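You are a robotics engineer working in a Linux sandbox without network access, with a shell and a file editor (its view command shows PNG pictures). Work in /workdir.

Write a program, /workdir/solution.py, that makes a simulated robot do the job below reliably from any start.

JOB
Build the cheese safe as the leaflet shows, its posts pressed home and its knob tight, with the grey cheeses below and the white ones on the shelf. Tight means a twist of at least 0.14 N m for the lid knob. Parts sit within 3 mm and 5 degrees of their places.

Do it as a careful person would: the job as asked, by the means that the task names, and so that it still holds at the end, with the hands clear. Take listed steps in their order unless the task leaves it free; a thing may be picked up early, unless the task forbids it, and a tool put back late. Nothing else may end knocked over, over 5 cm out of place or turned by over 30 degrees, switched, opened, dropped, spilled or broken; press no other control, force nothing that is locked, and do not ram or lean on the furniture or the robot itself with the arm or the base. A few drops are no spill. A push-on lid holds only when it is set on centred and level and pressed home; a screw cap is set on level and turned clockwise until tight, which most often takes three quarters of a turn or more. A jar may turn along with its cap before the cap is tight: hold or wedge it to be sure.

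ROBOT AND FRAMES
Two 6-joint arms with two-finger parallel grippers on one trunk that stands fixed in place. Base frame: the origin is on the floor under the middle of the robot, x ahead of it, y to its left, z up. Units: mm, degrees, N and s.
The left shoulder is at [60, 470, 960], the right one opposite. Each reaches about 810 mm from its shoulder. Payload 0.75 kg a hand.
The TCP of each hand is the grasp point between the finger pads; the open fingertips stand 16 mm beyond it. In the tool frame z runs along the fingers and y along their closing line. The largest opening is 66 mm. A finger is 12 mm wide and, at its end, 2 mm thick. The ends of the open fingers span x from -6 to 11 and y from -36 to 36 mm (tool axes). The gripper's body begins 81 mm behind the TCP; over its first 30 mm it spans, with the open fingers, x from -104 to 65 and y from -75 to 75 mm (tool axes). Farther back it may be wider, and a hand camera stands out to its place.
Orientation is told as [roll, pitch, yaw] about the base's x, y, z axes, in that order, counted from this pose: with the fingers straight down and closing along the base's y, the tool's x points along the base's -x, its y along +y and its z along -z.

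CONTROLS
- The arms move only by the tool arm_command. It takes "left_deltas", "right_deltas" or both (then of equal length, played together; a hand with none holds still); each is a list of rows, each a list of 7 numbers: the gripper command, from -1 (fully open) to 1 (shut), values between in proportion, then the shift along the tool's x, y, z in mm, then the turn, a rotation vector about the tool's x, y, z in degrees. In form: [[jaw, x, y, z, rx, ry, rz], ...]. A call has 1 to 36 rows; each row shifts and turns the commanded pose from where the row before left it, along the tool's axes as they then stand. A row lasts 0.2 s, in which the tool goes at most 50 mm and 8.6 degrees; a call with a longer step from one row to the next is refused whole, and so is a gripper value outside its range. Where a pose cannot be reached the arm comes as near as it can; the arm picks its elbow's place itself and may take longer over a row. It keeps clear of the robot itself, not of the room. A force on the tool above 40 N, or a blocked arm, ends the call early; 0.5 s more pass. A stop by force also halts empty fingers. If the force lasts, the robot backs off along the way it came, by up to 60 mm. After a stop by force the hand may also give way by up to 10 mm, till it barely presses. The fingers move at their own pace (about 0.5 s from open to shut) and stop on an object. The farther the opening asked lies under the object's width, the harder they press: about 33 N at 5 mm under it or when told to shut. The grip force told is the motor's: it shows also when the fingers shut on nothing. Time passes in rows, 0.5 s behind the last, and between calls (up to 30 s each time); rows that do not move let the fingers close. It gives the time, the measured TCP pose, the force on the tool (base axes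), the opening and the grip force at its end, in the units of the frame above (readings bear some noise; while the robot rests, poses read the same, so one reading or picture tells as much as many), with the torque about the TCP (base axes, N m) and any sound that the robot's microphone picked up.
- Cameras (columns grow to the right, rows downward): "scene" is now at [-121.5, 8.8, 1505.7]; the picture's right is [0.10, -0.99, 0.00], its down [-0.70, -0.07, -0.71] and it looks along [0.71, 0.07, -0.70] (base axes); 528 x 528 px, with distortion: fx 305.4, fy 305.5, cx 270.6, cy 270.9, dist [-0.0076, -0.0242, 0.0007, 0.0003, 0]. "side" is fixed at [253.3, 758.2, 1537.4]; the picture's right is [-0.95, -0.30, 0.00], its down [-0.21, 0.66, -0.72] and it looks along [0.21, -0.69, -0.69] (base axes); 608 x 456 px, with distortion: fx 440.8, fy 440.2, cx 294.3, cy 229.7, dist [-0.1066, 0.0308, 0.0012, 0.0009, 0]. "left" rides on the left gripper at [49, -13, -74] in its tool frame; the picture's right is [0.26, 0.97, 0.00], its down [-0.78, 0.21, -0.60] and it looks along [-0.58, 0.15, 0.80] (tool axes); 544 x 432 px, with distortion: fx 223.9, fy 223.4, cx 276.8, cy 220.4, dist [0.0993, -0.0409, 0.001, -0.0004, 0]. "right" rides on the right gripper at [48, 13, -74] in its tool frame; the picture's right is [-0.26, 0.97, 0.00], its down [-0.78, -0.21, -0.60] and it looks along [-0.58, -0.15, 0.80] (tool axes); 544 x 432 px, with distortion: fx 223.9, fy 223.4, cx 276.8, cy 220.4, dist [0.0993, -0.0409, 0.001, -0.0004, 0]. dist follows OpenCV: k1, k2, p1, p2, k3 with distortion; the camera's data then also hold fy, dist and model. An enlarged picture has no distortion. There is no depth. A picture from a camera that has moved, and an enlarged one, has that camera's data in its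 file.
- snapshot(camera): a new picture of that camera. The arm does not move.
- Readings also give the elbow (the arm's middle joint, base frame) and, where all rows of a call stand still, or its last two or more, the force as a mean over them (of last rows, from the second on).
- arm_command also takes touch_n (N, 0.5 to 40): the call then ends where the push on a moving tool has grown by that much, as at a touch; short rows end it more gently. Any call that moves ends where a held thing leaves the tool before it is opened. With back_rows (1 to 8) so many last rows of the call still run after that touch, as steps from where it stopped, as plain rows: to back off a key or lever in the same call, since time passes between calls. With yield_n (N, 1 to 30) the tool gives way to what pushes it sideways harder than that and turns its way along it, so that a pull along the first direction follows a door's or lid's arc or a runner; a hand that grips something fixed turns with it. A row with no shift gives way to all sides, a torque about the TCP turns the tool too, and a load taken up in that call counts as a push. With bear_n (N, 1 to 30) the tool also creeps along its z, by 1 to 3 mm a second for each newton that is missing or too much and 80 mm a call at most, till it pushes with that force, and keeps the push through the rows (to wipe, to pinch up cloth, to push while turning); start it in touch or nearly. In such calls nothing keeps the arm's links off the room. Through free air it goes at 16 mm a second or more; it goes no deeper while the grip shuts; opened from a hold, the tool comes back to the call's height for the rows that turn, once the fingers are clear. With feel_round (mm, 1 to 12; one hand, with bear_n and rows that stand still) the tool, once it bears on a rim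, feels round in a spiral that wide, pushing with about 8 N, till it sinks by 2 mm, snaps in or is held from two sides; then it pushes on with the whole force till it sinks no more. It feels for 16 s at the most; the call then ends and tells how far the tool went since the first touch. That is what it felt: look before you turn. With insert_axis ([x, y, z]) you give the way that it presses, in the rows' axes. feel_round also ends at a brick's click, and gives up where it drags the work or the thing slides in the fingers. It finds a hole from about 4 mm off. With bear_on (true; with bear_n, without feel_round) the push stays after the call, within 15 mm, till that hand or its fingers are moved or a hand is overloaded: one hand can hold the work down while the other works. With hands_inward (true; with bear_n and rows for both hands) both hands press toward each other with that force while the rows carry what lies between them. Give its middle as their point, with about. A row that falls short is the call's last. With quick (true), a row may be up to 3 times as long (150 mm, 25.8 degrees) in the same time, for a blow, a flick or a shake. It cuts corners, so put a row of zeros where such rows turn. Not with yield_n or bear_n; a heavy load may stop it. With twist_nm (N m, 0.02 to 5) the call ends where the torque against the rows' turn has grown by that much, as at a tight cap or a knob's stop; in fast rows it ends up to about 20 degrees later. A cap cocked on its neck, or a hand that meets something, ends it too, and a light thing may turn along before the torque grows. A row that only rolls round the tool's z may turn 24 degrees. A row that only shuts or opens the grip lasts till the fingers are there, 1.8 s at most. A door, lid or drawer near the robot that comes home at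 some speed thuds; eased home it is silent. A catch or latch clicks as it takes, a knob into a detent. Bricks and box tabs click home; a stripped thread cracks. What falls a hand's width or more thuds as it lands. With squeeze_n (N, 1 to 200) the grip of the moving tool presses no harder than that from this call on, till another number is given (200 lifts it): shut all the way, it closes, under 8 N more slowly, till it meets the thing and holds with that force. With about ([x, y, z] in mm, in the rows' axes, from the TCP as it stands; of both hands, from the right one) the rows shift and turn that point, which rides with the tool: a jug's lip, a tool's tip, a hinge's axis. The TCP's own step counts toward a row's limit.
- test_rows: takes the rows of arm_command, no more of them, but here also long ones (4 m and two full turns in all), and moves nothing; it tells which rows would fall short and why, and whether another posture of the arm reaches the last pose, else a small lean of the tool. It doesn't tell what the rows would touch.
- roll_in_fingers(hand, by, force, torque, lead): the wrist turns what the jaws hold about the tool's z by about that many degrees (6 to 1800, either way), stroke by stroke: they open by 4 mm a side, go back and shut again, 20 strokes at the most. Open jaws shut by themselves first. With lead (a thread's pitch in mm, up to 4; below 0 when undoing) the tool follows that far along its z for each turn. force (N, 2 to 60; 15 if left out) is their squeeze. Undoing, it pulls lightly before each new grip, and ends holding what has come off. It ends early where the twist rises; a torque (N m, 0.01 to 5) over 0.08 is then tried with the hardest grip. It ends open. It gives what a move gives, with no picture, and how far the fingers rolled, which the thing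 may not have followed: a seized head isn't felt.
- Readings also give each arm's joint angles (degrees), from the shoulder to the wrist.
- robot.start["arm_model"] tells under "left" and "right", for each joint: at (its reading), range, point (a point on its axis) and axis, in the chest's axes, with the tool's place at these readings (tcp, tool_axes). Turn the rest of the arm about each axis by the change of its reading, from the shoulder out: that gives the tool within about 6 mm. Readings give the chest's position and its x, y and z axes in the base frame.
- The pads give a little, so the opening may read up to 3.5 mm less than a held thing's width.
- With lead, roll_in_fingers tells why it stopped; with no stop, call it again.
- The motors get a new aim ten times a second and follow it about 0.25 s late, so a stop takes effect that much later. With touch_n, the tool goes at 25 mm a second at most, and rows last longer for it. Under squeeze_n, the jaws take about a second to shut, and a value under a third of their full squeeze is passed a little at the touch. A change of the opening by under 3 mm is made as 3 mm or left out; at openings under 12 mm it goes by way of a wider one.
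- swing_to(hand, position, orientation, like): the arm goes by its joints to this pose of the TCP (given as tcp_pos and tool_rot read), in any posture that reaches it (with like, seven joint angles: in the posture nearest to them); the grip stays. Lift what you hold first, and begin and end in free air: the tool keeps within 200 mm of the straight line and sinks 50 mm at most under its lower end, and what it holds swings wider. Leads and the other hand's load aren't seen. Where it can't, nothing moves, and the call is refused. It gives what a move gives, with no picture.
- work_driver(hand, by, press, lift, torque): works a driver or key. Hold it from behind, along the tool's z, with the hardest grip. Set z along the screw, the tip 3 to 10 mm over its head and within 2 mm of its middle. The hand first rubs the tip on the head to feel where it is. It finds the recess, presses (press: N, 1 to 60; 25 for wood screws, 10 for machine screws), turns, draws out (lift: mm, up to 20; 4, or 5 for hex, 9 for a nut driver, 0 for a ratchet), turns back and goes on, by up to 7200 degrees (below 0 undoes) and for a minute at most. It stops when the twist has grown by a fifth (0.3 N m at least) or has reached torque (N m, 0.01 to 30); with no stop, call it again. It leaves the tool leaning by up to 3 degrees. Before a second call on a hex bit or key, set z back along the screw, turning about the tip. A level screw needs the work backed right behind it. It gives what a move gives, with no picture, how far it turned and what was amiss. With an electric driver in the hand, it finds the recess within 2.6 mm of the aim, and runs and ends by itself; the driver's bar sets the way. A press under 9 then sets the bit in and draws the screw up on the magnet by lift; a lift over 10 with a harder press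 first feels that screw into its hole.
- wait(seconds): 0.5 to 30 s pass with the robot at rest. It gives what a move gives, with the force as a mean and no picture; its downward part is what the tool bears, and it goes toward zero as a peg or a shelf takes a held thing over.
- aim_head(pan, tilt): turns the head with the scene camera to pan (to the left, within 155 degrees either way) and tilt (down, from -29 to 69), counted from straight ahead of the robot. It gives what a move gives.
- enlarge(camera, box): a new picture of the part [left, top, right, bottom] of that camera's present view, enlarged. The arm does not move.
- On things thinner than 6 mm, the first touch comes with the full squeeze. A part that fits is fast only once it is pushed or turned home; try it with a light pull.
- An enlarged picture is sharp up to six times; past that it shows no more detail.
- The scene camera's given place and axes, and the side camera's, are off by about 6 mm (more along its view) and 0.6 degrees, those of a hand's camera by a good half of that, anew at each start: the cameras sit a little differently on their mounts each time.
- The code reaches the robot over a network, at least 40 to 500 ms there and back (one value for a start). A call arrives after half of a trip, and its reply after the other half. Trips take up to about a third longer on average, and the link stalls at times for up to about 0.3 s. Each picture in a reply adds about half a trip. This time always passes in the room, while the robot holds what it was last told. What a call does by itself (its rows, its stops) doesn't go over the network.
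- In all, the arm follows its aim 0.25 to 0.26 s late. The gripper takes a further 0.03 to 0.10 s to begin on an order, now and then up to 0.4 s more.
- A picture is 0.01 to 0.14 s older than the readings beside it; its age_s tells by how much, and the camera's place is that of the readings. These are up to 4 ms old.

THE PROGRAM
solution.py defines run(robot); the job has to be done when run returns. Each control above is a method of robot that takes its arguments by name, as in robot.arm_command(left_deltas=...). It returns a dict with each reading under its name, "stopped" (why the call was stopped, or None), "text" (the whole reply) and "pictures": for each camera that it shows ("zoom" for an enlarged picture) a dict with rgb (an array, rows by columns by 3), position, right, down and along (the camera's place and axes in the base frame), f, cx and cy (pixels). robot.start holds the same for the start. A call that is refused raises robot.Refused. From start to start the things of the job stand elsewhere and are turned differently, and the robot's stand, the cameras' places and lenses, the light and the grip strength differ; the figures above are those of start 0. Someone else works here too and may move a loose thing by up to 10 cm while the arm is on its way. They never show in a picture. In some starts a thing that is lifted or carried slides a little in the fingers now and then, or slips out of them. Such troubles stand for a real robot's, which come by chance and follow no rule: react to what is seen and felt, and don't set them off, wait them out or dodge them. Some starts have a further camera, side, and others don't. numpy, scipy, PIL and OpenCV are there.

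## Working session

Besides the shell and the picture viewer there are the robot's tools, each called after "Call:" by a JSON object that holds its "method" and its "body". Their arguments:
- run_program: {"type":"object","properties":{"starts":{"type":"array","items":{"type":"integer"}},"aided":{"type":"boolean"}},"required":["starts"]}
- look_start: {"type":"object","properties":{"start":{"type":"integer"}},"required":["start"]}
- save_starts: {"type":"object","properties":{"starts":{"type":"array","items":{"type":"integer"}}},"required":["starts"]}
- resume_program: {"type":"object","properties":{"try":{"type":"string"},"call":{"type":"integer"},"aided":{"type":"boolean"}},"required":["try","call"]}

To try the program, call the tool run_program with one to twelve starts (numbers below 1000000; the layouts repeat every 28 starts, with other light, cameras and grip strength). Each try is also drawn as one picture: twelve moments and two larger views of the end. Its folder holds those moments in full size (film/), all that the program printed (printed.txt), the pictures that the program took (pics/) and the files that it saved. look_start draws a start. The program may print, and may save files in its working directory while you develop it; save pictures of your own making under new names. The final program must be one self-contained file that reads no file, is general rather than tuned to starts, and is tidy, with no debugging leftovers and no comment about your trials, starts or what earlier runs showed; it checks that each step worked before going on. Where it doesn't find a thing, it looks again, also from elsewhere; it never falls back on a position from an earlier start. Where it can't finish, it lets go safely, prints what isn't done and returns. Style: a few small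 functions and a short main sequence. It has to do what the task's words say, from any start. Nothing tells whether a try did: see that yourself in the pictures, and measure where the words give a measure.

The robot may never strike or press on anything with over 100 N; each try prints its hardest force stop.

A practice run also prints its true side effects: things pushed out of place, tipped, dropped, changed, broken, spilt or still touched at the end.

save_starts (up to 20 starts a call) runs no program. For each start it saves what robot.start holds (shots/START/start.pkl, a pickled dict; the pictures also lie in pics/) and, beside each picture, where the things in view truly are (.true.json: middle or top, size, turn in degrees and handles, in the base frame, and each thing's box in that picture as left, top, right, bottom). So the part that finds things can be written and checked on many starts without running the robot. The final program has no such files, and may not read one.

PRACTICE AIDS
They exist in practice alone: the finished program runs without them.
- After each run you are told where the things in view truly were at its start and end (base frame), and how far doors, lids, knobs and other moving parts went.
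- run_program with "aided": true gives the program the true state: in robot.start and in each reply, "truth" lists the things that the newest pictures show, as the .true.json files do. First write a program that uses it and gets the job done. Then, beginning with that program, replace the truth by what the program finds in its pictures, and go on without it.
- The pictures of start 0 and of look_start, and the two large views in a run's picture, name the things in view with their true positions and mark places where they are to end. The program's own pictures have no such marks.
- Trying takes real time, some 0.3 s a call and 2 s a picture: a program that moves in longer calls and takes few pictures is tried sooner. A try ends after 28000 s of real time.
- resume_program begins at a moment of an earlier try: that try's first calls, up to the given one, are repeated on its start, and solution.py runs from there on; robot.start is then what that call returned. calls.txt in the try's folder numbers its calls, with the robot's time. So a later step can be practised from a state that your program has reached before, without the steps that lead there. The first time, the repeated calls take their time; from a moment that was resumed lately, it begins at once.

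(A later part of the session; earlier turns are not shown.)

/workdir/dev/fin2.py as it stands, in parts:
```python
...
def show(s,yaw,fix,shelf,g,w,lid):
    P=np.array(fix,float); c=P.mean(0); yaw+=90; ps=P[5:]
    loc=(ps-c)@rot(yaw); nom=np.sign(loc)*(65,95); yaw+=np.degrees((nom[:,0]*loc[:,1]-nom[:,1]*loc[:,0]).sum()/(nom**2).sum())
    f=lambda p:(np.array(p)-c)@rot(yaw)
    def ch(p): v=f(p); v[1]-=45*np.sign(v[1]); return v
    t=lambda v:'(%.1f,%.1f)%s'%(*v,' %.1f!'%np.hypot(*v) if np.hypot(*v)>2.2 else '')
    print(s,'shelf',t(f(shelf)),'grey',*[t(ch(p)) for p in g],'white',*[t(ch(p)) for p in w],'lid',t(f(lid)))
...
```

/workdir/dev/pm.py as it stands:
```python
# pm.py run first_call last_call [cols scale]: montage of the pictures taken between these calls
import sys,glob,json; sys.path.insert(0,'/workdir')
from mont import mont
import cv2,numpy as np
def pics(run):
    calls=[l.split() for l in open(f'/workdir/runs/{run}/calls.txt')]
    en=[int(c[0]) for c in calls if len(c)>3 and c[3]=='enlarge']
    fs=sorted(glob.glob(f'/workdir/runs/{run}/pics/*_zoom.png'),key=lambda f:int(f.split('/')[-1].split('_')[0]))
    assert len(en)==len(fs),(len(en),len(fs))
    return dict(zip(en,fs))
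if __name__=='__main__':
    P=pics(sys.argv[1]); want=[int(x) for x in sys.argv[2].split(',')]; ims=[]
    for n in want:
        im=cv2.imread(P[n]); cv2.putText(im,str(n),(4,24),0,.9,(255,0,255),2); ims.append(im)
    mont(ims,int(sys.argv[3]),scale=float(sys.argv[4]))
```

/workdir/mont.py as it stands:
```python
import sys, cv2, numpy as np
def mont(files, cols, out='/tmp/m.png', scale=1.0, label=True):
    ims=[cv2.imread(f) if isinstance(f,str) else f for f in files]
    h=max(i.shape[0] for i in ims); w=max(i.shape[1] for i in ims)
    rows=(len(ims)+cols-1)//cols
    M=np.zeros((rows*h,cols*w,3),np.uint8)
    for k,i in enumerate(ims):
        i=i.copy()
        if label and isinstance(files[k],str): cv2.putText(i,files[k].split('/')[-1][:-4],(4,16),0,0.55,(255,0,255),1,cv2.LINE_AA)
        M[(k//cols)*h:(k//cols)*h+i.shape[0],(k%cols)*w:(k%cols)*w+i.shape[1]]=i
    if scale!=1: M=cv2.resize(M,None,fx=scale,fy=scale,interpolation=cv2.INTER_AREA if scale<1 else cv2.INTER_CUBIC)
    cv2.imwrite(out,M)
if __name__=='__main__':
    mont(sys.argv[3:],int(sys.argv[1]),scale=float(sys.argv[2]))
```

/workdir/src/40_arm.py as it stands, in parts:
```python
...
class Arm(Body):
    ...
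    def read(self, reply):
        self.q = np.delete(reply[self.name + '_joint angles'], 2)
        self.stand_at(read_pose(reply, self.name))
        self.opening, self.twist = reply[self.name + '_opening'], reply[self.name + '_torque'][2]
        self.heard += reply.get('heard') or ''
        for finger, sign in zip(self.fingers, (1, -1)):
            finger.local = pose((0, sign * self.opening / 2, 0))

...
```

Call:
{"method": "run_program", "body": {"starts": [310,313,314,318,322,324,328,330,332,335]}}

```text
start 310: the program ran to its end; ended at 2374 s after 1290 calls; force stops 0; side effects: none; picture: runs/042_start310/film.png
truly, at the start (base frame, mm): cheese safe base middle [560.0, 30.0, 805.0], turned -90.0 degrees; end panel middle [596.0, 250.0, 848.0], turned -90.0 degrees; long panel middle [665.0, 280.0, 848.0], turned -90.0 degrees; end panel middle [596.0, -190.0, 848.0], turned -90.0 degrees; long panel middle [665.0, -220.0, 848.0], turned -90.0 degrees; slatted shelf middle [475.0, 395.0, 805.0], turned 0.0 degrees; grey goat cheese middle [499.0, 204.0, 800.0], turned -132.0 degrees; grey goat cheese middle [422.0, 285.0, 800.0], turned -90.0 degrees; white goat cheese middle [422.0, 200.0, 800.0], turned -90.0 degrees; white goat cheese middle [510.0, 285.0, 800.0], turned -90.0 degrees; cheese safe lid middle [468.0, -265.0, 797.0], turned -90.0 degrees; corner post middle [405.0, 120.0, 857.0], turned 180.0 degrees; corner post middle [405.0, 60.0, 857.0], turned 180.0 degrees; corner post middle [405.0, 0.0, 857.0], turned 180.0 degrees; corner post middle [405.0, -60.0, 857.0], turned 180.0 degrees; lid knob middle [600.0, -395.0, 802.0], turned 153.0 degrees
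truly, at the end (base frame, mm): cheese safe base middle [525.0, 28.0, 805.0], turned -74.0 degrees; end panel middle [501.0, 115.0, 890.0], turned 16.0 degrees; long panel middle [588.0, 45.0, 890.0], turned -74.0 degrees; end panel middle [551.0, -59.0, 890.0], turned -164.0 degrees; long panel middle [463.0, 10.0, 890.0], turned -74.0 degrees; slatted shelf middle [526.0, 27.0, 915.0], turned -74.0 degrees; grey goat cheese middle [513.0, 70.0, 842.0], turned -37.0 degrees; grey goat cheese middle [537.0, -16.0, 842.0], turned -164.0 degrees; white goat cheese middle [538.0, -17.0, 915.0], turned -165.0 degrees; white goat cheese middle [513.0, 71.0, 915.0], turned -94.0 degrees; cheese safe lid middle [525.0, 28.0, 961.0], turned -75.0 degrees; corner post middle [562.0, 137.0, 883.0], turned -74.0 degrees; corner post middle [437.0, 101.0, 883.0], turned -74.0 degrees; corner post middle [489.0, -81.0, 883.0], turned 105.0 degrees; corner post middle [614.0, -46.0, 883.0], turned 106.0 degrees; lid knob middle [525.0, 28.0, 983.0], turned 172.0 degrees

start 313: the program ran to its end; ended at 2060 s after 1330 calls; force stops 0; side effects: none; picture: runs/042_start313/film.png
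truly, at the start (base frame, mm): cheese safe base middle [560.0, 30.0, 805.0], turned -90.0 degrees; end panel middle [596.0, 250.0, 848.0], turned -90.0 degrees; long panel middle [665.0, 280.0, 848.0], turned -90.0 degrees; end panel middle [596.0, -190.0, 848.0], turned -90.0 degrees; long panel middle [665.0, -220.0, 848.0], turned -90.0 degrees; slatted shelf middle [475.0, 395.0, 805.0], turned 0.0 degrees; grey goat cheese middle [472.0, 206.0, 800.0], turned 69.0 degrees; grey goat cheese middle [422.0, 285.0, 800.0], turned -90.0 degrees; white goat cheese middle [349.0, 258.0, 794.0], turned -11.0 degrees; white goat cheese middle [539.0, 291.0, 800.0], turned -170.0 degrees; cheese safe lid middle [468.0, -265.0, 797.0], turned -90.0 degrees; corner post middle [405.0, 120.0, 857.0], turned 180.0 degrees; corner post middle [405.0, 60.0, 857.0], turned 180.0 degrees; corner post middle [405.0, 0.0, 857.0], turned 180.0 degrees; corner post middle [405.0, -60.0, 857.0], turned 180.0 degrees; lid knob middle [615.0, -319.0, 802.0], turned 61.0 degrees
truly, at the end (base frame, mm): cheese safe base middle [525.0, 37.0, 805.0], turned -76.0 degrees; end panel middle [503.0, 125.0, 890.0], turned 14.0 degrees; long panel middle [588.0, 52.0, 890.0], turned -76.0 degrees; end panel middle [547.0, -51.0, 890.0], turned -166.0 degrees; long panel middle [462.0, 22.0, 890.0], turned -76.0 degrees; slatted shelf middle [525.0, 36.0, 915.0], turned -76.0 degrees; grey goat cheese middle [514.0, 81.0, 842.0], turned 152.0 degrees; grey goat cheese middle [536.0, -7.0, 842.0], turned 173.0 degrees; white goat cheese middle [514.0, 80.0, 915.0], turned 61.0 degrees; white goat cheese middle [535.0, -8.0, 915.0], turned -168.0 degrees; cheese safe lid middle [524.0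, 37.0, 961.0], turned -77.0 degrees; corner post middle [565.0, 145.0, 883.0], turned -76.0 degrees; corner post middle [439.0, 114.0, 883.0], turned -76.0 degrees; corner post middle [484.0, -71.0, 883.0], turned 104.0 degrees; corner post middle [610.0, -40.0, 883.0], turned 104.0 degrees; lid knob middle [524.0, 37.0, 983.0], turned 55.0 degrees

start 314: the program ran to its end; ended at 2954 s after 1198 calls; force stops 2, the hardest at 53 N; side effects: none; picture: runs/042_start314/film.png
truly, at the start (base frame, mm): cheese safe base middle [560.0, -20.0, 805.0], turned -90.0 degrees; end panel middle [596.0, 200.0, 848.0], turned -90.0 degrees; long panel middle [665.0, 230.0, 848.0], turned -90.0 degrees; end panel middle [596.0, -240.0, 848.0], turned -90.0 degrees; long panel middle [665.0, -270.0, 848.0], turned -90.0 degrees; slatted shelf middle [475.0, 345.0, 805.0], turned 0.0 degrees; grey goat cheese middle [510.0, 150.0, 800.0], turned -90.0 degrees; grey goat cheese middle [443.0, 237.0, 800.0], turned -90.0 degrees; white goat cheese middle [412.0, 133.0, 800.0], turned 126.0 degrees; white goat cheese middle [510.0, 235.0, 800.0], turned -90.0 degrees; cheese safe lid middle [459.0, -396.0, 797.0], turned -100.0 degrees; corner post middle [405.0, 70.0, 857.0], turned 180.0 degrees; corner post middle [405.0, 10.0, 857.0], turned 180.0 degrees; corner post middle [405.0, -50.0, 857.0], turned 180.0 degrees; corner post middle [405.0, -110.0, 857.0], turned 180.0 degrees; lid knob middle [595.0, -448.0, 802.0], turned 90.0 degrees
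truly, at the end (base frame, mm): cheese safe base middle [534.0, -34.0, 805.0], turned -101.0 degrees; end panel middle [551.0, 54.0, 890.0], turned -11.0 degrees; long panel middle [471.0, -22.0, 890.0], turned -101.0 degrees; end panel middle [517.0, -123.0, 890.0], turned 169.0 degrees; long panel middle [598.0, -47.0, 890.0], turned -101.0 degrees; slatted shelf middle [533.0, -35.0, 915.0], turned 80.0 degrees; grey goat cheese middle [544.0, 9.0, 842.0], turned 35.0 degrees; grey goat cheese middle [526.0, -79.0, 842.0], turned -152.0 degrees; white goat cheese middle [525.0, -79.0, 915.0], turned 135.0 degrees; white goat cheese middle [542.0, 10.0, 915.0], turned -129.0 degrees; cheese safe lid middle [565.0, -267.0, 818.0], turned -105.0 degrees; corner post middle [616.0, 47.0, 883.0], turned -101.0 degrees; corner post middle [488.0, 71.0, 883.0], turned -101.0 degrees; corner post middle [453.0, -116.0, 883.0], turned 78.0 degrees; corner post middle [581.0, -140.0, 883.0], turned 79.0 degrees; lid knob middle [595.0, -448.0, 802.0], turned 90.0 degrees
Not done: lid and all that follows (stopped (right hand): the force on the tool passed its limit at 41 N (the readings are from after the stop); the commanded pose is now the measured one).

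start 318: the program ran to its end; ended at 2324 s after 1426 calls; force stops 0; side effects: none; picture: runs/042_start318/film.png
truly, at the start (base frame, mm): cheese safe base middle [560.0, 30.0, 805.0], turned -90.0 degrees; end panel middle [596.0, 250.0, 848.0], turned -90.0 degrees; long panel middle [665.0, 280.0, 848.0], turned -90.0 degrees; end panel middle [596.0, -190.0, 848.0], turned -90.0 degrees; long panel middle [665.0, -220.0, 848.0], turned -90.0 degrees; slatted shelf middle [475.0, 395.0, 805.0], turned 0.0 degrees; grey goat cheese middle [510.0, 200.0, 800.0], turned -90.0 degrees; grey goat cheese middle [422.0, 285.0, 800.0], turned -90.0 degrees; white goat cheese middle [422.0, 200.0, 800.0], turned -90.0 degrees; white goat cheese middle [510.0, 285.0, 800.0], turned -90.0 degrees; cheese safe lid middle [445.0, -262.0, 797.0], turned 76.0 degrees; corner post middle [405.0, 120.0, 857.0], turned 180.0 degrees; corner post middle [405.0, 60.0, 857.0], turned 180.0 degrees; corner post middle [405.0, 0.0, 857.0], turned -180.0 degrees; corner post middle [405.0, -60.0, 857.0], turned 180.0 degrees; lid knob middle [594.0, -285.0, 802.0], turned -132.0 degrees
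truly, at the end (base frame, mm): cheese safe base middle [527.0, 26.0, 805.0], turned -74.0 degrees; end panel middle [501.0, 113.0, 890.0], turned 16.0 degrees; long panel middle [589.0, 44.0, 890.0], turned -74.0 degrees; end panel middle [552.0, -61.0, 890.0], turned -164.0 degrees; long panel middle [464.0, 8.0, 890.0], turned -74.0 degrees; slatted shelf middle [526.0, 26.0, 915.0], turned -74.0 degrees; grey goat cheese middle [514.0, 69.0, 842.0], turned -76.0 degrees; grey goat cheese middle [539.0, -18.0, 842.0], turned -165.0 degrees; white goat cheese middle [515.0, 69.0, 915.0], turned -66.0 degrees; white goat cheese middle [539.0, -17.0, 915.0], turned -83.0 degrees; cheese safe lid middle [526.0, 27.0, 961.0], turned 105.0 degrees; corner post middle [563.0, 135.0, 883.0], turned -74.0 degrees; corner post middle [438.0, 99.0, 883.0], turned -164.0 degrees; corner post middle [491.0, -83.0, 883.0], turned 106.0 degrees; corner post middle [615.0, -47.0, 883.0], turned 106.0 degrees; lid knob middle [526.0, 27.0, 983.0], turned -155.0 degrees

start 322: the program ran to its end; ended at 1786 s after 1197 calls; force stops 0; side effects: none; picture: runs/042_start322/film.png
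truly, at the start (base frame, mm): cheese safe base middle [560.0, 80.0, 805.0], turned -90.0 degrees; end panel middle [596.0, 300.0, 848.0], turned -90.0 degrees; long panel middle [665.0, 330.0, 848.0], turned -90.0 degrees; end panel middle [596.0, -140.0, 848.0], turned -90.0 degrees; long panel middle [665.0, -170.0, 848.0], turned -90.0 degrees; slatted shelf middle [475.0, 445.0, 805.0], turned 0.0 degrees; grey goat cheese middle [510.0, 250.0, 800.0], turned -90.0 degrees; grey goat cheese middle [382.0, 322.0, 800.0], turned 175.0 degrees; white goat cheese middle [381.0, 246.0, 800.0], turned -6.0 degrees; white goat cheese middle [466.0, 329.0, 800.0], turned 8.0 degrees; cheese safe lid middle [468.0, -215.0, 797.0], turned -90.0 degrees; corner post middle [405.0, 170.0, 857.0], turned 180.0 degrees; corner post middle [405.0, 110.0, 857.0], turned 180.0 degrees; corner post middle [405.0, 50.0, 857.0], turned 180.0 degrees; corner post middle [405.0, -10.0, 857.0], turned 180.0 degrees; lid knob middle [595.0, -278.0, 802.0], turned -112.0 degrees
truly, at the end (base frame, mm): cheese safe base middle [521.0, 69.0, 805.0], turned -82.0 degrees; end panel middle [509.0, 159.0, 890.0], turned 8.0 degrees; long panel middle [586.0, 78.0, 890.0], turned -82.0 degrees; end panel middle [534.0, -20.0, 890.0], turned -172.0 degrees; long panel middle [457.0, 60.0, 890.0], turned -82.0 degrees; slatted shelf middle [521.0, 70.0, 915.0], turned 98.0 degrees; grey goat cheese middle [514.0, 115.0, 842.0], turned -86.0 degrees; grey goat cheese middle [528.0, 25.0, 842.0], turned 12.0 degrees; white goat cheese middle [515.0, 114.0, 915.0], turned 35.0 degrees; white goat cheese middle [528.0, 26.0, 915.0], turned 13.0 degrees; cheese safe lid middle [521.0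, 70.0, 961.0], turned -83.0 degrees; corner post middle [572.0, 173.0, 883.0], turned -82.0 degrees; corner post middle [443.0, 154.0, 883.0], turned -172.0 degrees; corner post middle [471.0, -34.0, 883.0], turned -172.0 degrees; corner post middle [599.0, -15.0, 883.0], turned 97.0 degrees; lid knob middle [521.0, 70.0, 983.0], turned -118.0 degrees

start 324: the program ran to its end; ended at 2287 s after 1417 calls; force stops 0; side effects: none; picture: runs/042_start324/film.png
truly, at the start (base frame, mm): cheese safe base middle [560.0, -20.0, 805.0], turned -90.0 degrees; end panel middle [596.0, 200.0, 848.0], turned -90.0 degrees; long panel middle [665.0, 230.0, 848.0], turned -90.0 degrees; end panel middle [596.0, -240.0, 848.0], turned -90.0 degrees; long panel middle [665.0, -270.0, 848.0], turned -90.0 degrees; slatted shelf middle [475.0, 345.0, 805.0], turned 0.0 degrees; grey goat cheese middle [510.0, 150.0, 800.0], turned -90.0 degrees; grey goat cheese middle [387.0, 250.0, 800.0], turned -96.0 degrees; white goat cheese middle [388.0, 129.0, 800.0], turned 92.0 degrees; white goat cheese middle [510.0, 235.0, 800.0], turned -90.0 degrees; cheese safe lid middle [450.0, -294.0, 797.0], turned -81.0 degrees; corner post middle [405.0, 70.0, 857.0], turned 180.0 degrees; corner post middle [405.0, 10.0, 857.0], turned 180.0 degrees; corner post middle [405.0, -50.0, 857.0], turned 180.0 degrees; corner post middle [405.0, -110.0, 857.0], turned 180.0 degrees; lid knob middle [615.0, -393.0, 802.0], turned 6.0 degrees
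truly, at the end (base frame, mm): cheese safe base middle [526.0, -27.0, 805.0], turned -103.0 degrees; end panel middle [548.0, 61.0, 890.0], turned -13.0 degrees; long panel middle [463.0, -12.0, 890.0], turned -103.0 degrees; end panel middle [506.0, -116.0, 890.0], turned 167.0 degrees; long panel middle [589.0, -42.0, 890.0], turned -103.0 degrees; slatted shelf middle [526.0, -28.0, 915.0], turned 77.0 degrees; grey goat cheese middle [537.0, 16.0, 842.0], turned 37.0 degrees; grey goat cheese middle [515.0, -72.0, 842.0], turned -177.0 degrees; white goat cheese middle [517.0, -72.0, 915.0], turned 97.0 degrees; white goat cheese middle [536.0, 15.0, 915.0], turned -103.0 degrees; cheese safe lid middle [526.0, -27.0, 961.0], turned -103.0 degrees; corner post middle [611.0, 50.0, 883.0], turned -103.0 degrees; corner post middle [485.0, 80.0, 883.0], turned -103.0 degrees; corner post middle [441.0, -105.0, 883.0], turned 77.0 degrees; corner post middle [567.0, -135.0, 883.0], turned 76.0 degrees; lid knob middle [526.0, -27.0, 983.0], turned 32.0 degrees

start 328: the program ran to its end; ended at 2153 s after 1341 calls; force stops 0; side effects: none; picture: runs/042_start328/film.png
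truly, at the start (base frame, mm): cheese safe base middle [560.0, 30.0, 805.0], turned -90.0 degrees; end panel middle [596.0, 250.0, 848.0], turned -90.0 degrees; long panel middle [665.0, 280.0, 848.0], turned -90.0 degrees; end panel middle [596.0, -190.0, 848.0], turned -90.0 degrees; long panel middle [665.0, -220.0, 848.0], turned -90.0 degrees; slatted shelf middle [475.0, 395.0, 805.0], turned 0.0 degrees; grey goat cheese middle [510.0, 200.0, 800.0], turned -90.0 degrees; grey goat cheese middle [352.0, 299.0, 794.0], turned 97.0 degrees; white goat cheese middle [438.0, 199.0, 800.0], turned -105.0 degrees; white goat cheese middle [502.0, 272.0, 800.0], turned 12.0 degrees; cheese safe lid middle [445.0, -359.0, 797.0], turned -97.0 degrees; corner post middle [405.0, 120.0, 857.0], turned 180.0 degrees; corner post middle [405.0, 60.0, 857.0], turned 180.0 degrees; corner post middle [405.0, 0.0, 857.0], turned 180.0 degrees; corner post middle [405.0, -60.0, 857.0], turned 180.0 degrees; lid knob middle [593.0, -318.0, 802.0], turned -114.0 degrees
truly, at the end (base frame, mm): cheese safe base middle [523.0, 41.0, 805.0], turned -78.0 degrees; end panel middle [505.0, 130.0, 890.0], turned 12.0 degrees; long panel middle [587.0, 54.0, 890.0], turned -78.0 degrees; end panel middle [541.0, -47.0, 890.0], turned -168.0 degrees; long panel middle [459.0, 28.0, 890.0], turned -78.0 degrees; slatted shelf middle [524.0, 40.0, 915.0], turned -79.0 degrees; grey goat cheese middle [514.0, 86.0, 842.0], turned 10.0 degrees; grey goat cheese middle [532.0, -3.0, 842.0], turned -38.0 degrees; white goat cheese middle [514.0, 84.0, 915.0], turned -53.0 degrees; white goat cheese middle [532.0, -3.0, 915.0], turned 13.0 degrees; cheese safe lid middle [522.0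, 42.0, 961.0], turned -79.0 degrees; corner post middle [567.0, 147.0, 883.0], turned -78.0 degrees; corner post middle [440.0, 121.0, 883.0], turned -169.0 degrees; corner post middle [478.0, -65.0, 883.0], turned 102.0 degrees; corner post middle [606.0, -39.0, 883.0], turned 101.0 degrees; lid knob middle [522.0, 42.0, 983.0], turned -51.0 degrees

start 330: the program ran to its end; ended at 2161 s after 1316 calls; force stops 0; side effects: none; picture: runs/042_start330/film.png
truly, at the start (base frame, mm): cheese safe base middle [560.0, -70.0, 805.0], turned -90.0 degrees; end panel middle [596.0, 150.0, 848.0], turned -90.0 degrees; long panel middle [665.0, 180.0, 848.0], turned -90.0 degrees; end panel middle [596.0, -290.0, 848.0], turned -90.0 degrees; long panel middle [665.0, -320.0, 848.0], turned -90.0 degrees; slatted shelf middle [475.0, 295.0, 805.0], turned 0.0 degrees; grey goat cheese middle [510.0, 100.0, 800.0], turned -90.0 degrees; grey goat cheese middle [373.0, 168.0, 800.0], turned 168.0 degrees; white goat cheese middle [422.0, 100.0, 800.0], turned -90.0 degrees; white goat cheese middle [516.0, 205.0, 800.0], turned -84.0 degrees; cheese safe lid middle [431.0, -407.0, 797.0], turned 85.0 degrees; corner post middle [405.0, 20.0, 857.0], turned 180.0 degrees; corner post middle [405.0, -40.0, 857.0], turned 180.0 degrees; corner post middle [405.0, -100.0, 857.0], turned 180.0 degrees; corner post middle [405.0, -160.0, 857.0], turned 180.0 degrees; lid knob middle [571.0, -417.0, 802.0], turned -69.0 degrees
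truly, at the end (base frame, mm): cheese safe base middle [520.0, -57.0, 805.0], turned -100.0 degrees; end panel middle [535.0, 32.0, 890.0], turned -10.0 degrees; long panel middle [456.0, -46.0, 890.0], turned -100.0 degrees; end panel middle [504.0, -147.0, 890.0], turned 170.0 degrees; long panel middle [583.0, -69.0, 890.0], turned -100.0 degrees; slatted shelf middle [522.0, -57.0, 915.0], turned -100.0 degrees; grey goat cheese middle [528.0, -13.0, 842.0], turned 29.0 degrees; grey goat cheese middle [511.0, -101.0, 842.0], turned 108.0 degrees; white goat cheese middle [513.0, -102.0, 915.0], turned -30.0 degrees; white goat cheese middle [529.0, -14.0, 915.0], turned -83.0 degrees; cheese safe lid middle [520.0, -57.0, 961.0], turned 80.0 degrees; corner post middle [600.0, 25.0, 883.0], turned -100.0 degrees; corner post middle [472.0, 47.0, 883.0], turned 170.0 degrees; corner post middle [439.0, -140.0, 883.0], turned 80.0 degrees; corner post middle [567.0, -162.0, 883.0], turned 80.0 degrees; lid knob middle [520.0, -57.0, 983.0], turned 32.0 degrees

start 332: the program ran to its end; ended at 2385 s after 1326 calls; force stops 0; side effects: none; picture: runs/042_start332/film.png
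truly, at the start (base frame, mm): cheese safe base middle [560.0, 30.0, 805.0], turned -90.0 degrees; end panel middle [596.0, 250.0, 848.0], turned -90.0 degrees; long panel middle [665.0, 280.0, 848.0], turned -90.0 degrees; end panel middle [596.0, -190.0, 848.0], turned -90.0 degrees; long panel middle [665.0, -220.0, 848.0], turned -90.0 degrees; slatted shelf middle [475.0, 395.0, 805.0], turned 0.0 degrees; grey goat cheese middle [545.0, 189.0, 800.0], turned 101.0 degrees; grey goat cheese middle [422.0, 285.0, 800.0], turned -90.0 degrees; white goat cheese middle [422.0, 200.0, 800.0], turned -90.0 degrees; white goat cheese middle [493.0, 297.0, 800.0], turned -58.0 degrees; cheese safe lid middle [468.0, -265.0, 797.0], turned -90.0 degrees; corner post middle [405.0, 120.0, 857.0], turned 180.0 degrees; corner post middle [405.0, 60.0, 857.0], turned 180.0 degrees; corner post middle [405.0, 0.0, 857.0], turned 180.0 degrees; corner post middle [405.0, -60.0, 857.0], turned 180.0 degrees; lid knob middle [605.0, -345.0, 802.0], turned 180.0 degrees
truly, at the end (base frame, mm): cheese safe base middle [526.0, 17.0, 805.0], turned -74.0 degrees; end panel middle [502.0, 105.0, 890.0], turned 16.0 degrees; long panel middle [589.0, 35.0, 890.0], turned -74.0 degrees; end panel middle [552.0, -69.0, 890.0], turned -164.0 degrees; long panel middle [463.0, 0.0, 890.0], turned -74.0 degrees; slatted shelf middle [526.0, 17.0, 915.0], turned -74.0 degrees; grey goat cheese middle [515.0, 61.0, 842.0], turned 145.0 degrees; grey goat cheese middle [539.0, -26.0, 842.0], turned -175.0 degrees; white goat cheese middle [514.0, 60.0, 915.0], turned -55.0 degrees; white goat cheese middle [539.0, -26.0, 915.0], turned -54.0 degrees; cheese safe lid middle [524.0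, 19.0, 961.0], turned -74.0 degrees; corner post middle [563.0, 127.0, 883.0], turned -74.0 degrees; corner post middle [438.0, 91.0, 883.0], turned -74.0 degrees; corner post middle [490.0, -92.0, 883.0], turned 107.0 degrees; corner post middle [615.0, -56.0, 883.0], turned 105.0 degrees; lid knob middle [524.0, 19.0, 983.0], turned 157.0 degrees

start 335: the program ran to its end; ended at 2054 s after 1340 calls; force stops 0; side effects: none; picture: runs/042_start335/film.png
truly, at the start (base frame, mm): cheese safe base middle [560.0, 30.0, 805.0], turned -90.0 degrees; end panel middle [596.0, 250.0, 848.0], turned -90.0 degrees; long panel middle [665.0, 280.0, 848.0], turned -90.0 degrees; end panel middle [596.0, -190.0, 848.0], turned -90.0 degrees; long panel middle [665.0, -220.0, 848.0], turned -90.0 degrees; slatted shelf middle [475.0, 395.0, 805.0], turned 0.0 degrees; grey goat cheese middle [548.0, 199.0, 800.0], turned -89.0 degrees; grey goat cheese middle [402.0, 281.0, 800.0], turned 46.0 degrees; white goat cheese middle [422.0, 200.0, 800.0], turned -90.0 degrees; white goat cheese middle [510.0, 285.0, 800.0], turned -90.0 degrees; cheese safe lid middle [468.0, -265.0, 797.0], turned -90.0 degrees; corner post middle [405.0, 120.0, 857.0], turned -180.0 degrees; corner post middle [405.0, 60.0, 857.0], turned -180.0 degrees; corner post middle [405.0, 0.0, 857.0], turned -180.0 degrees; corner post middle [405.0, -60.0, 857.0], turned -180.0 degrees; lid knob middle [613.0, -286.0, 802.0], turned -94.0 degrees
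truly, at the end (base frame, mm): cheese safe base middle [525.0, 29.0, 805.0], turned -76.0 degrees; end panel middle [503.0, 117.0, 890.0], turned 14.0 degrees; long panel middle [589.0, 45.0, 890.0], turned -76.0 degrees; end panel middle [548.0, -58.0, 890.0], turned -166.0 degrees; long panel middle [462.0, 14.0, 890.0], turned -76.0 degrees; slatted shelf middle [526.0, 30.0, 915.0], turned -76.0 degrees; grey goat cheese middle [515.0, 73.0, 842.0], turned -52.0 degrees; grey goat cheese middle [536.0, -15.0, 842.0], turned -40.0 degrees; white goat cheese middle [537.0, -15.0, 915.0], turned -167.0 degrees; white goat cheese middle [515.0, 72.0, 915.0], turned -166.0 degrees; cheese safe lid middle [525.0, 30.0, 961.0], turned -77.0 degrees; corner post middle [565.0, 137.0, 883.0], turned -76.0 degrees; corner post middle [439.0, 106.0, 883.0], turned -166.0 degrees; corner post middle [485.0, -79.0, 883.0], turned 104.0 degrees; corner post middle [611.0, -47.0, 883.0], turned 104.0 degrees; lid knob middle [525.0, 30.0, 983.0], turned -84.0 degrees
```

```bash
cd /workdir; cat dev/fin5.py | head -30; cat runs/042_start314/calls.txt | awk 'NR>960{printf "%s:%s:%s ", $1,int($2),substr($4,1,3)}'
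```

```text
exec(open('/workdir/dev/fin2.py').read().split("if __name__")[0])
show(280,-86,[(521,77),(516,167),(587,81),(527,-14),(456,72),(580,176),(450,167),(463,-22),(592,-14)],(521,76),[(518,121),(525,32)],[(524,32),(518,121)],(522,77))
show(281,-92,[(521,113),(524,204),(585,111),(518,23),(456,115),(589,206),(582,16),(459,211),(452,21)],(520,113),[(521,159),(518,69)],[(519,68),(523,157)],(522,115))
show(283,-76,[(521,33),(500,121),(584,48),(543,-55),(458,17),(562,141),(436,110),(481,-75),(607,-44)],(522,32),[(510,78),(531,-12)],[(533,-11),(510,76)],(520,32))
show(286,-102,[(527,-42),(546,47),(464,-30),(509,-131),(591,-54),(610,38),(483,64),(445,-122),(572,-148)],(529,-42),[(537,2),(519,-85)],[(520,-85),(538,2)],(528,-42))
show(289,-76,[(526,34),(505,122),(590,48),(547,-55),(462,18),(567,141),(440,111),(485,-74),(612,-43)],(525,34),[(515,77),(538,-10)],[(537,-11),(515,77)],(526,33))
show(293,-76,[(520,40),(499,128),(583,56),(542,-48),(458,24),(560,148),(434,117),(480,-68),(606,-37)],(521,40),[(509,84),(532,-5)],[(532,-3),(510,83)],(522,39))
show(299,-92,[(524,108),(528,199),(589,105),(521,17),(459,110),(592,200),(585,11),(463,205),(455,16)],(524,107),[(525,153),(522,63)],[(523,62),(525,153)],(525,108))
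show(302,-96,[(514,-65),(525,25),(450,-58),(505,-155),(579,-73),(589,22),(460,36),(439,-152),(568,-167)],(513,-65),[(519,-19),(508,-110)],[(509,-111),(519,-19)],(513,-65))
show(305,-74,[(529,21),(506,108),(592,39),(554,-66),(467,3),(566,130),(441,95),(492,-88),(618,-53)],(529,21),[(517,64),(542,-24)],[(541,-22),(516,64)],(532,20))
961:1971:enl 962:1973:arm 963:1974:arm 964:1975:enl 965:1975:enl 966:1977:arm 967:1978:swi 968:1985:arm 969:1987:swi 970:1988:swi 971:1989:arm 972:1991:arm 973:1993:arm 974:1994:swi 975:2002:arm 976:2004:arm 977:2004:enl 978:2005:enl 979:2006:enl 980:2026:swi 981:2034:arm 982:2039:arm 983:2040:enl 984:2051:swi 985:2055:arm 986:2055:enl 987:2069:swi 988:2072:arm 989:2072:enl 990:2086:swi 991:2095:arm 992:2103:arm 993:2105:arm 994:2106:enl 995:2108:arm 996:2109:enl 997:2112:arm 998:2113:swi 999:2113:enl 1000:2115:arm 1001:2117:arm 1002:2119:arm 1003:2120:swi 1004:2128:arm 1005:2129:enl 1006:2130:enl 1007:2130:enl 1008:2150:swi 1009:2159:arm 1010:2163:arm 1011:2164:enl 1012:2175:swi 1013:2179:arm 1014:2179:enl 1015:2194:swi 1016:2202:arm 1017:2209:arm 1018:2209:enl 1019:2212:arm 1020:2212:enl 1021:2214:arm 1022:2216:swi 1023:2217:swi 1024:2217:enl 1025:2219:arm 1026:2221:arm 1027:2223:arm 1028:2224:swi 1029:2231:arm 1030:2231:enl 1031:2232:enl 1032:2232:enl 1033:2252:swi 1034:2261:arm 1035:2265:arm 1036:2266:enl 1037:2277:swi 1038:2281:arm 1039:2281:enl 1040:2295:swi 1041:2298:arm 1042:2299:enl 1043:2312:swi 1044:2320:arm 1045:2323:arm 1046:2324:swi 1047:2333:arm 1048:2336:arm 1049:2337:enl 1050:2338:swi 1051:2346:arm 1052:2350:arm 1053:2350:enl 1054:2351:enl 1055:2351:enl 1056:2371:swi 1057:2379:arm 1058:2384:arm 1059:2384:enl 1060:2395:swi 1061:2399:arm 1062:2399:enl 1063:2413:swi 1064:2417:arm 1065:2417:enl 1066:2430:swi 1067:2439:arm 1068:2442:arm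 1069:2443:swi 1070:2451:arm 1071:2454:arm 1072:2454:enl 1073:2456:swi 1074:2464:arm 1075:2467:arm 1076:2467:enl 1077:2468:enl 1078:2469:enl 1079:2490:swi 1080:2498:arm 1081:2503:arm 1082:2504:enl 1083:2516:swi 1084:2521:arm 1085:2522:enl 1086:2523:swi 1087:2529:arm 1088:2530:enl 1089:2530:enl 1090:2531:enl 1091:2552:swi 1092:2561:arm 1093:2565:arm 1094:2566:enl 1095:2573:swi 1096:2577:arm 1097:2577:enl 1098:2586:swi 1099:2589:arm 1100:2590:enl 1101:2598:swi 1102:2607:arm 1103:2615:arm 1104:2617:arm 1105:2617:enl 1106:2619:arm 1107:2620:enl 1108:2621:swi 1109:2628:arm 1110:2628:enl 1111:2629:enl 1112:2630:enl 1113:2642:swi 1114:2650:arm 1115:2655:arm 1116:2656:enl 1117:2663:swi 1118:2666:arm 1119:2667:enl 1120:2676:swi 1121:2679:arm 1122:2680:enl 1123:2688:swi 1124:2696:arm 1125:2699:arm 1126:2700:swi 1127:2708:arm 1128:2713:arm 1129:2713:enl 1130:2721:swi 1131:2725:arm 1132:2725:enl 1133:2734:swi 1134:2738:arm 1135:2738:enl 1136:2747:swi 1137:2755:arm 1138:2758:arm 1139:2758:enl 1140:2759:enl 1141:2760:enl 1142:2775:swi 1143:2783:arm 1144:2788:arm 1145:2789:enl 1146:2799:swi 1147:2802:arm 1148:2803:enl 1149:2816:swi 1150:2819:arm 1151:2819:enl 1152:2830:swi 1153:2838:arm 1154:2841:arm 1155:2842:swi 1156:2850:arm 1157:2855:arm 1158:2855:enl 1159:2868:swi 1160:2876:arm 1161:2880:arm 1162:2880:enl 1163:2883:arm 1164:2883:enl 1165:2886:arm 1166:2888:swi 1167:2889:swi 1168:2891:arm 1169:2892:swi 1170:2893:swi 1171:2895:arm 1172:2896:swi 1173:2898:arm 1174:2900:swi 1175:2900:enl 1176:2902:arm 1177:2903:swi 1178:2904:swi 1179:2905:swi 1180:2913:arm 1181:2915:arm 1182:2917:swi 1183:2925:arm 1184:2927:arm 1185:2927:enl 1186:2929:arm 1187:2930:enl 1188:2933:arm 1189:2934:swi 1190:2935:swi 1191:2937:arm 1192:2939:swi 1193:2940:swi 1194:2941:swi 1195:2942:swi 1196:2944:swi 1197:2952:arm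 1198:2954:arm 
```

View /workdir/runs/042_start314/film.png

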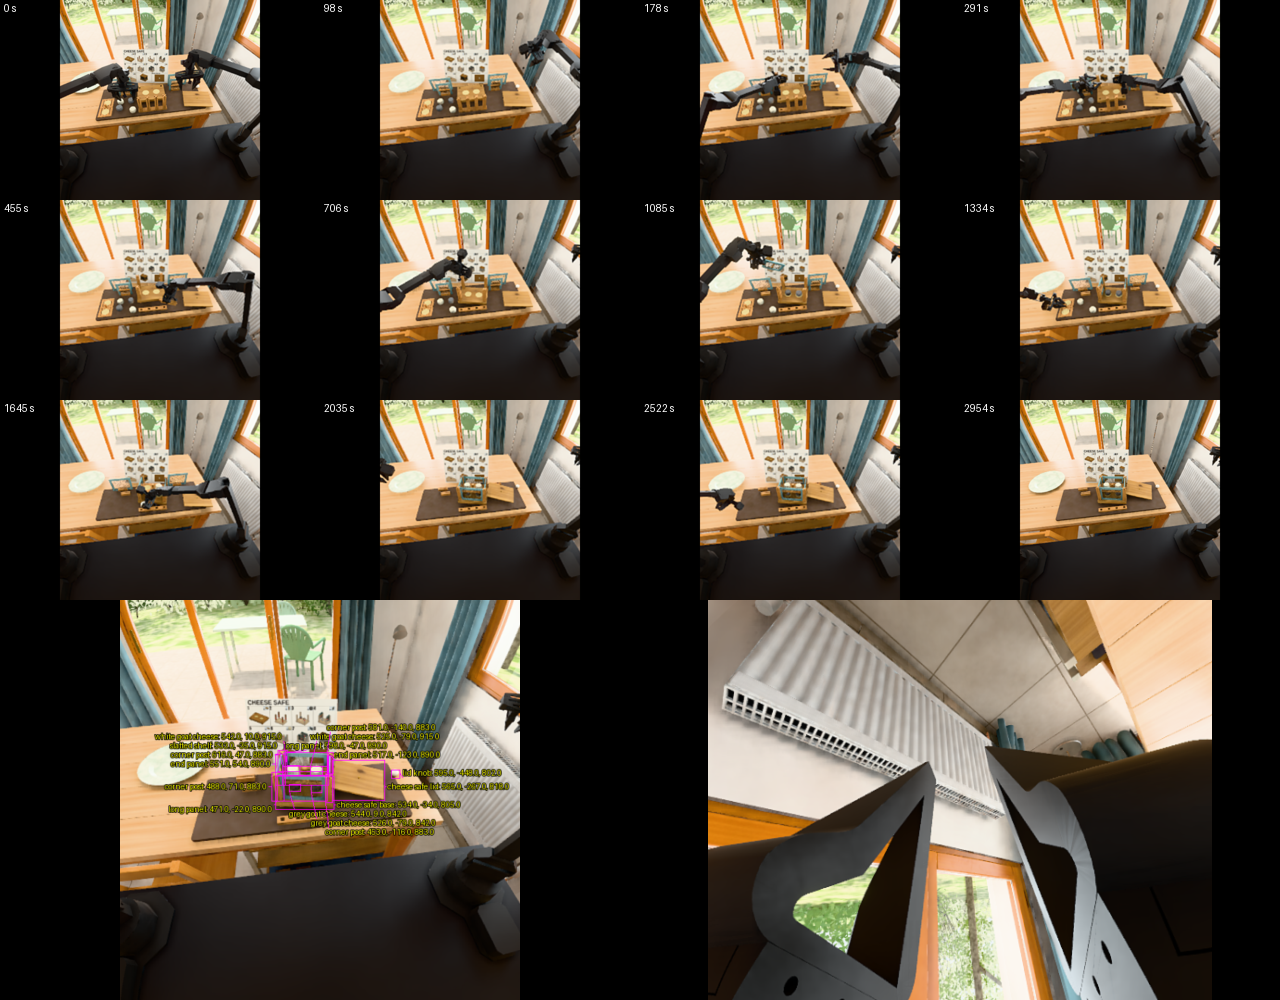

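```bash
cd /workdir && cat dev/fin2.py | head -24; cat > dev/fin6.py <<'E'
exec(open('/workdir/dev/fin2.py').read().split("if __name__")[0])
show(310,-74,[(525,28),(501,115),(588,45),(551,-59),(463,10),(562,137),(437,101),(489,-81),(614,-46)],(526,27),[(513,70),(537,-16)],[(538,-17),(513,71)],(525,28))
show(313,-76,[(525,37),(503,125),(588,52),(547,-51),(462,22),(565,145),(439,114),(484,-71),(610,-40)],(525,36),[(514,81),(536,-7)],[(514,80),(535,-8)],(524,37))
show(318,-74,[(527,26),(501,113),(589,44),(552,-61),(464,8),(563,135),(438,99),(491,-83),(615,-47)],(526,26),[(514,69),(539,-18)],[(515,69),(539,-17)],(526,27))
show(322,-82,[(521,69),(509,159),(586,78),(534,-20),(457,60),(572,173),(443,154),(471,-34),(599,-15)],(521,70),[(514,115),(528,25)],[(515,114),(528,26)],(521,70))
show(324,-103,[(526,-27),(548,61),(463,-12),(506,-116),(589,-42),(611,50),(485,80),(441,-105),(567,-135)],(526,-28),[(537,16),(515,-72)],[(517,-72),(536,15)],(526,-27))
show(328,-78,[(523,41),(505,130),(587,54),(541,-47),(459,28),(567,147),(440,121),(478,-65),(606,-39)],(524,40),[(514,86),(532,-3)],[(514,84),(532,-3)],(522,42))
show(330,-100,[(520,-57),(535,32),(456,-46),(504,-147),(583,-69),(600,25),(472,47),(439,-140),(567,-162)],(522,-57),[(528,-13),(511,-101)],[(513,-102),(529,-14)],(520,-57))
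show(332,-74,[(526,17),(502,105),(589,35),(552,-69),(463,0),(563,127),(438,91),(490,-92),(615,-56)],(526,17),[(515,61),(539,-26)],[(514,60),(539,-26)],(524,19))
show(335,-76,[(525,29),(503,117),(589,45),(548,-58),(462,14),(565,137),(439,106),(485,-79),(611,-47)],(526,30),[(515,73),(536,-15)],[(537,-15),(515,72)],(525,30))
E
python3 dev/fin6.py; awk 'NR>925&&NR<=962{printf "%s:%s:%s ", $1,int($2),substr($4,1,3)}' runs/042_start314/calls.txt; python3 dev/pm.py 042_start314 961,964,965,977,978,979,994,996,999,1018,1020,1024 4 0.65
```

```text
import numpy as np
def rot(a): a=np.radians(a); return np.array([[np.cos(a),-np.sin(a)],[np.sin(a),np.cos(a)]])
# start: base(x,y,yaw), end x2, long x2, posts x4, shelf, greys, whites, lid
def show(s,yaw,fix,shelf,g,w,lid):
    P=np.array(fix,float); c=P.mean(0); yaw+=90; ps=P[5:]
    loc=(ps-c)@rot(yaw); nom=np.sign(loc)*(65,95); yaw+=np.degrees((nom[:,0]*loc[:,1]-nom[:,1]*loc[:,0]).sum()/(nom**2).sum())
    f=lambda p:(np.array(p)-c)@rot(yaw)
    def ch(p): v=f(p); v[1]-=45*np.sign(v[1]); return v
    t=lambda v:'(%.1f,%.1f)%s'%(*v,' %.1f!'%np.hypot(*v) if np.hypot(*v)>2.2 else '')
    print(s,'shelf',t(f(shelf)),'grey',*[t(ch(p)) for p in g],'white',*[t(ch(p)) for p in w],'lid',t(f(lid)))
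if __name__=='__main__':
  show(168,-86,[(515,79),(510,169),(521,-12),(580,83),(450,76),(574,178),(444,170),(456,-20),(586,-12)],(514,79),[(513,123),(518,35)],[(516,34),(511,124)],(517,78))
  show(171,-77,[(518,42),(498,130),(539,-46),(582,57),(455,27),(560,149),(433,119),(477,-65),(603,-36)],(518,42),[(508,86),(530,-2)],[(528,-1),(507,87)],(521,41))
  show(174,-104,[(521,-26),(544,61),(499,-114),(458,-10),(585,-43),(608,50),(482,82),(435,-102),(561,-134)],(521,-25),[(532,17),(511,-69)],[(511,-69),(532,19)],(521,-27))
  show(177,-71,[(525,53),(496,139),(555,-33),(587,74),(464,32),(556,164),(433,122),(495,-58),(618,-16)],(524,52),[(512,95),(540,10)],[(539,10),(510,96)],(526,51))
  show(180,-82,[(515,72),(502,162),(529,-17),(580,81),(451,63),(566,176),(437,157),(465,-31),(593,-12)],(515,72),[(509,117),(522,28)],[(510,116),(521,27)],(516,72))
  show(183,-78,[(527,35),(508,123),(547,-54),(591,48),(464,21),(571,141),(444,114),(484,-72),(611,-45)],(526,33),[(518,79),(536,-9)],[(516,77),(536,-11)],(528,33))
  show(186,-92,[(519,110),(522,200),(516,19),(584,108),(454,111),(587,202),(581,13),(457,207),(451,17)],(518,110),[(520,155),(518,65)],[(516,68),(518,155)],(519,110))
  show(188,-81,[(513,46),(498,135),(527,-44),(578,56),(449,35),(562,150),(433,129),(464,-58),(592,-37)],(512,47),[(506,90),(519,0)],[(506,92),(519,3)],(515,45))
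  show(190,-100,[(522,-64),(537,25),(506,-153),(457,-54),(586,-75),(601,19),(473,40),(442,-147),(570,-169)],(521,-65),[(530,-19),(514,-109)],[(516,-109),(529,-21)],(522,-64))
  show(194,-78,[(527,40),(508,129),(546,-48),(591,54),(463,28),(570,147),(443,120),(483,-66),(610,-39)],(525,40),[(517,84),(537,-4)],[(536,-5),(516,83)],(528,40))
310 shelf (0.2,-0.9) grey (-0.5,-1.0) (-1.0,-0.2) white (-0.3,-1.5) (-0.2,0.0) lid (-0.5,0.4)
313 shelf (-0.0,-1.0) grey (-0.0,0.3) (0.5,-0.4) white (-0.3,-0.7) (-0.7,-1.1) lid (-0.8,0.2)
318 shelf (-0.6,0.2) grey (-0.2,-0.2) (-0.4,-0.7) white (0.7,-0.5) (-0.1,0.3) lid (-0.4,1.1)
322 shelf (-0.2,0.7) grey (-0.6,1.2) (0.2,0.2) white (0.2,0.1) (0.3,1.2) lid (-0.2,0.7)
324 shelf (-0.1,-0.7) grey (0.5,-0.3) (-0.6,-1.1) white (1.4,-0.6) (-0.3,-1.6) lid (-0.3,0.3)
328 shelf (0.9,-1.3) grey (0.4,0.8) (0.0,-0.0) white (-0.1,-1.2) (0.0,-0.0) lid (-0.7,1.0)
330 shelf (2.3,0.9) 2.5! grey (0.7,0.2) (-0.9,0.6) white (1.2,-0.0) (1.8,-0.6) lid (0.4,0.5)
332 shelf (-0.6,-0.4) grey (0.9,-0.1) (0.1,-0.3) white (-0.3,-0.8) (0.1,-0.3) lid (-2.0,2.1) 2.8!
335 shelf (0.9,0.5) grey (0.7,-0.2) (-0.3,-0.6) white (0.7,-0.9) (0.4,-1.1) lid (-0.1,0.7)
926:1908:enl 927:1911:arm 928:1913:arm 929:1914:swi 930:1915:swi 931:1916:enl 932:1916:enl 933:1917:enl 934:1920:arm 935:1923:arm 936:1924:swi 937:1925:enl 938:1925:enl 939:1926:enl 940:1929:arm 941:1931:arm 942:1932:swi 943:1932:enl 944:1933:enl 945:1934:enl 946:1937:arm 947:1939:arm 948:1939:enl 949:1940:enl 950:1940:enl 951:1944:swi 952:1952:arm 953:1957:arm 954:1959:swi 955:1963:arm 956:1964:enl 957:1966:arm 958:1966:enl 959:1969:arm 960:1970:swi 961:1971:enl 962:1973:arm 
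```

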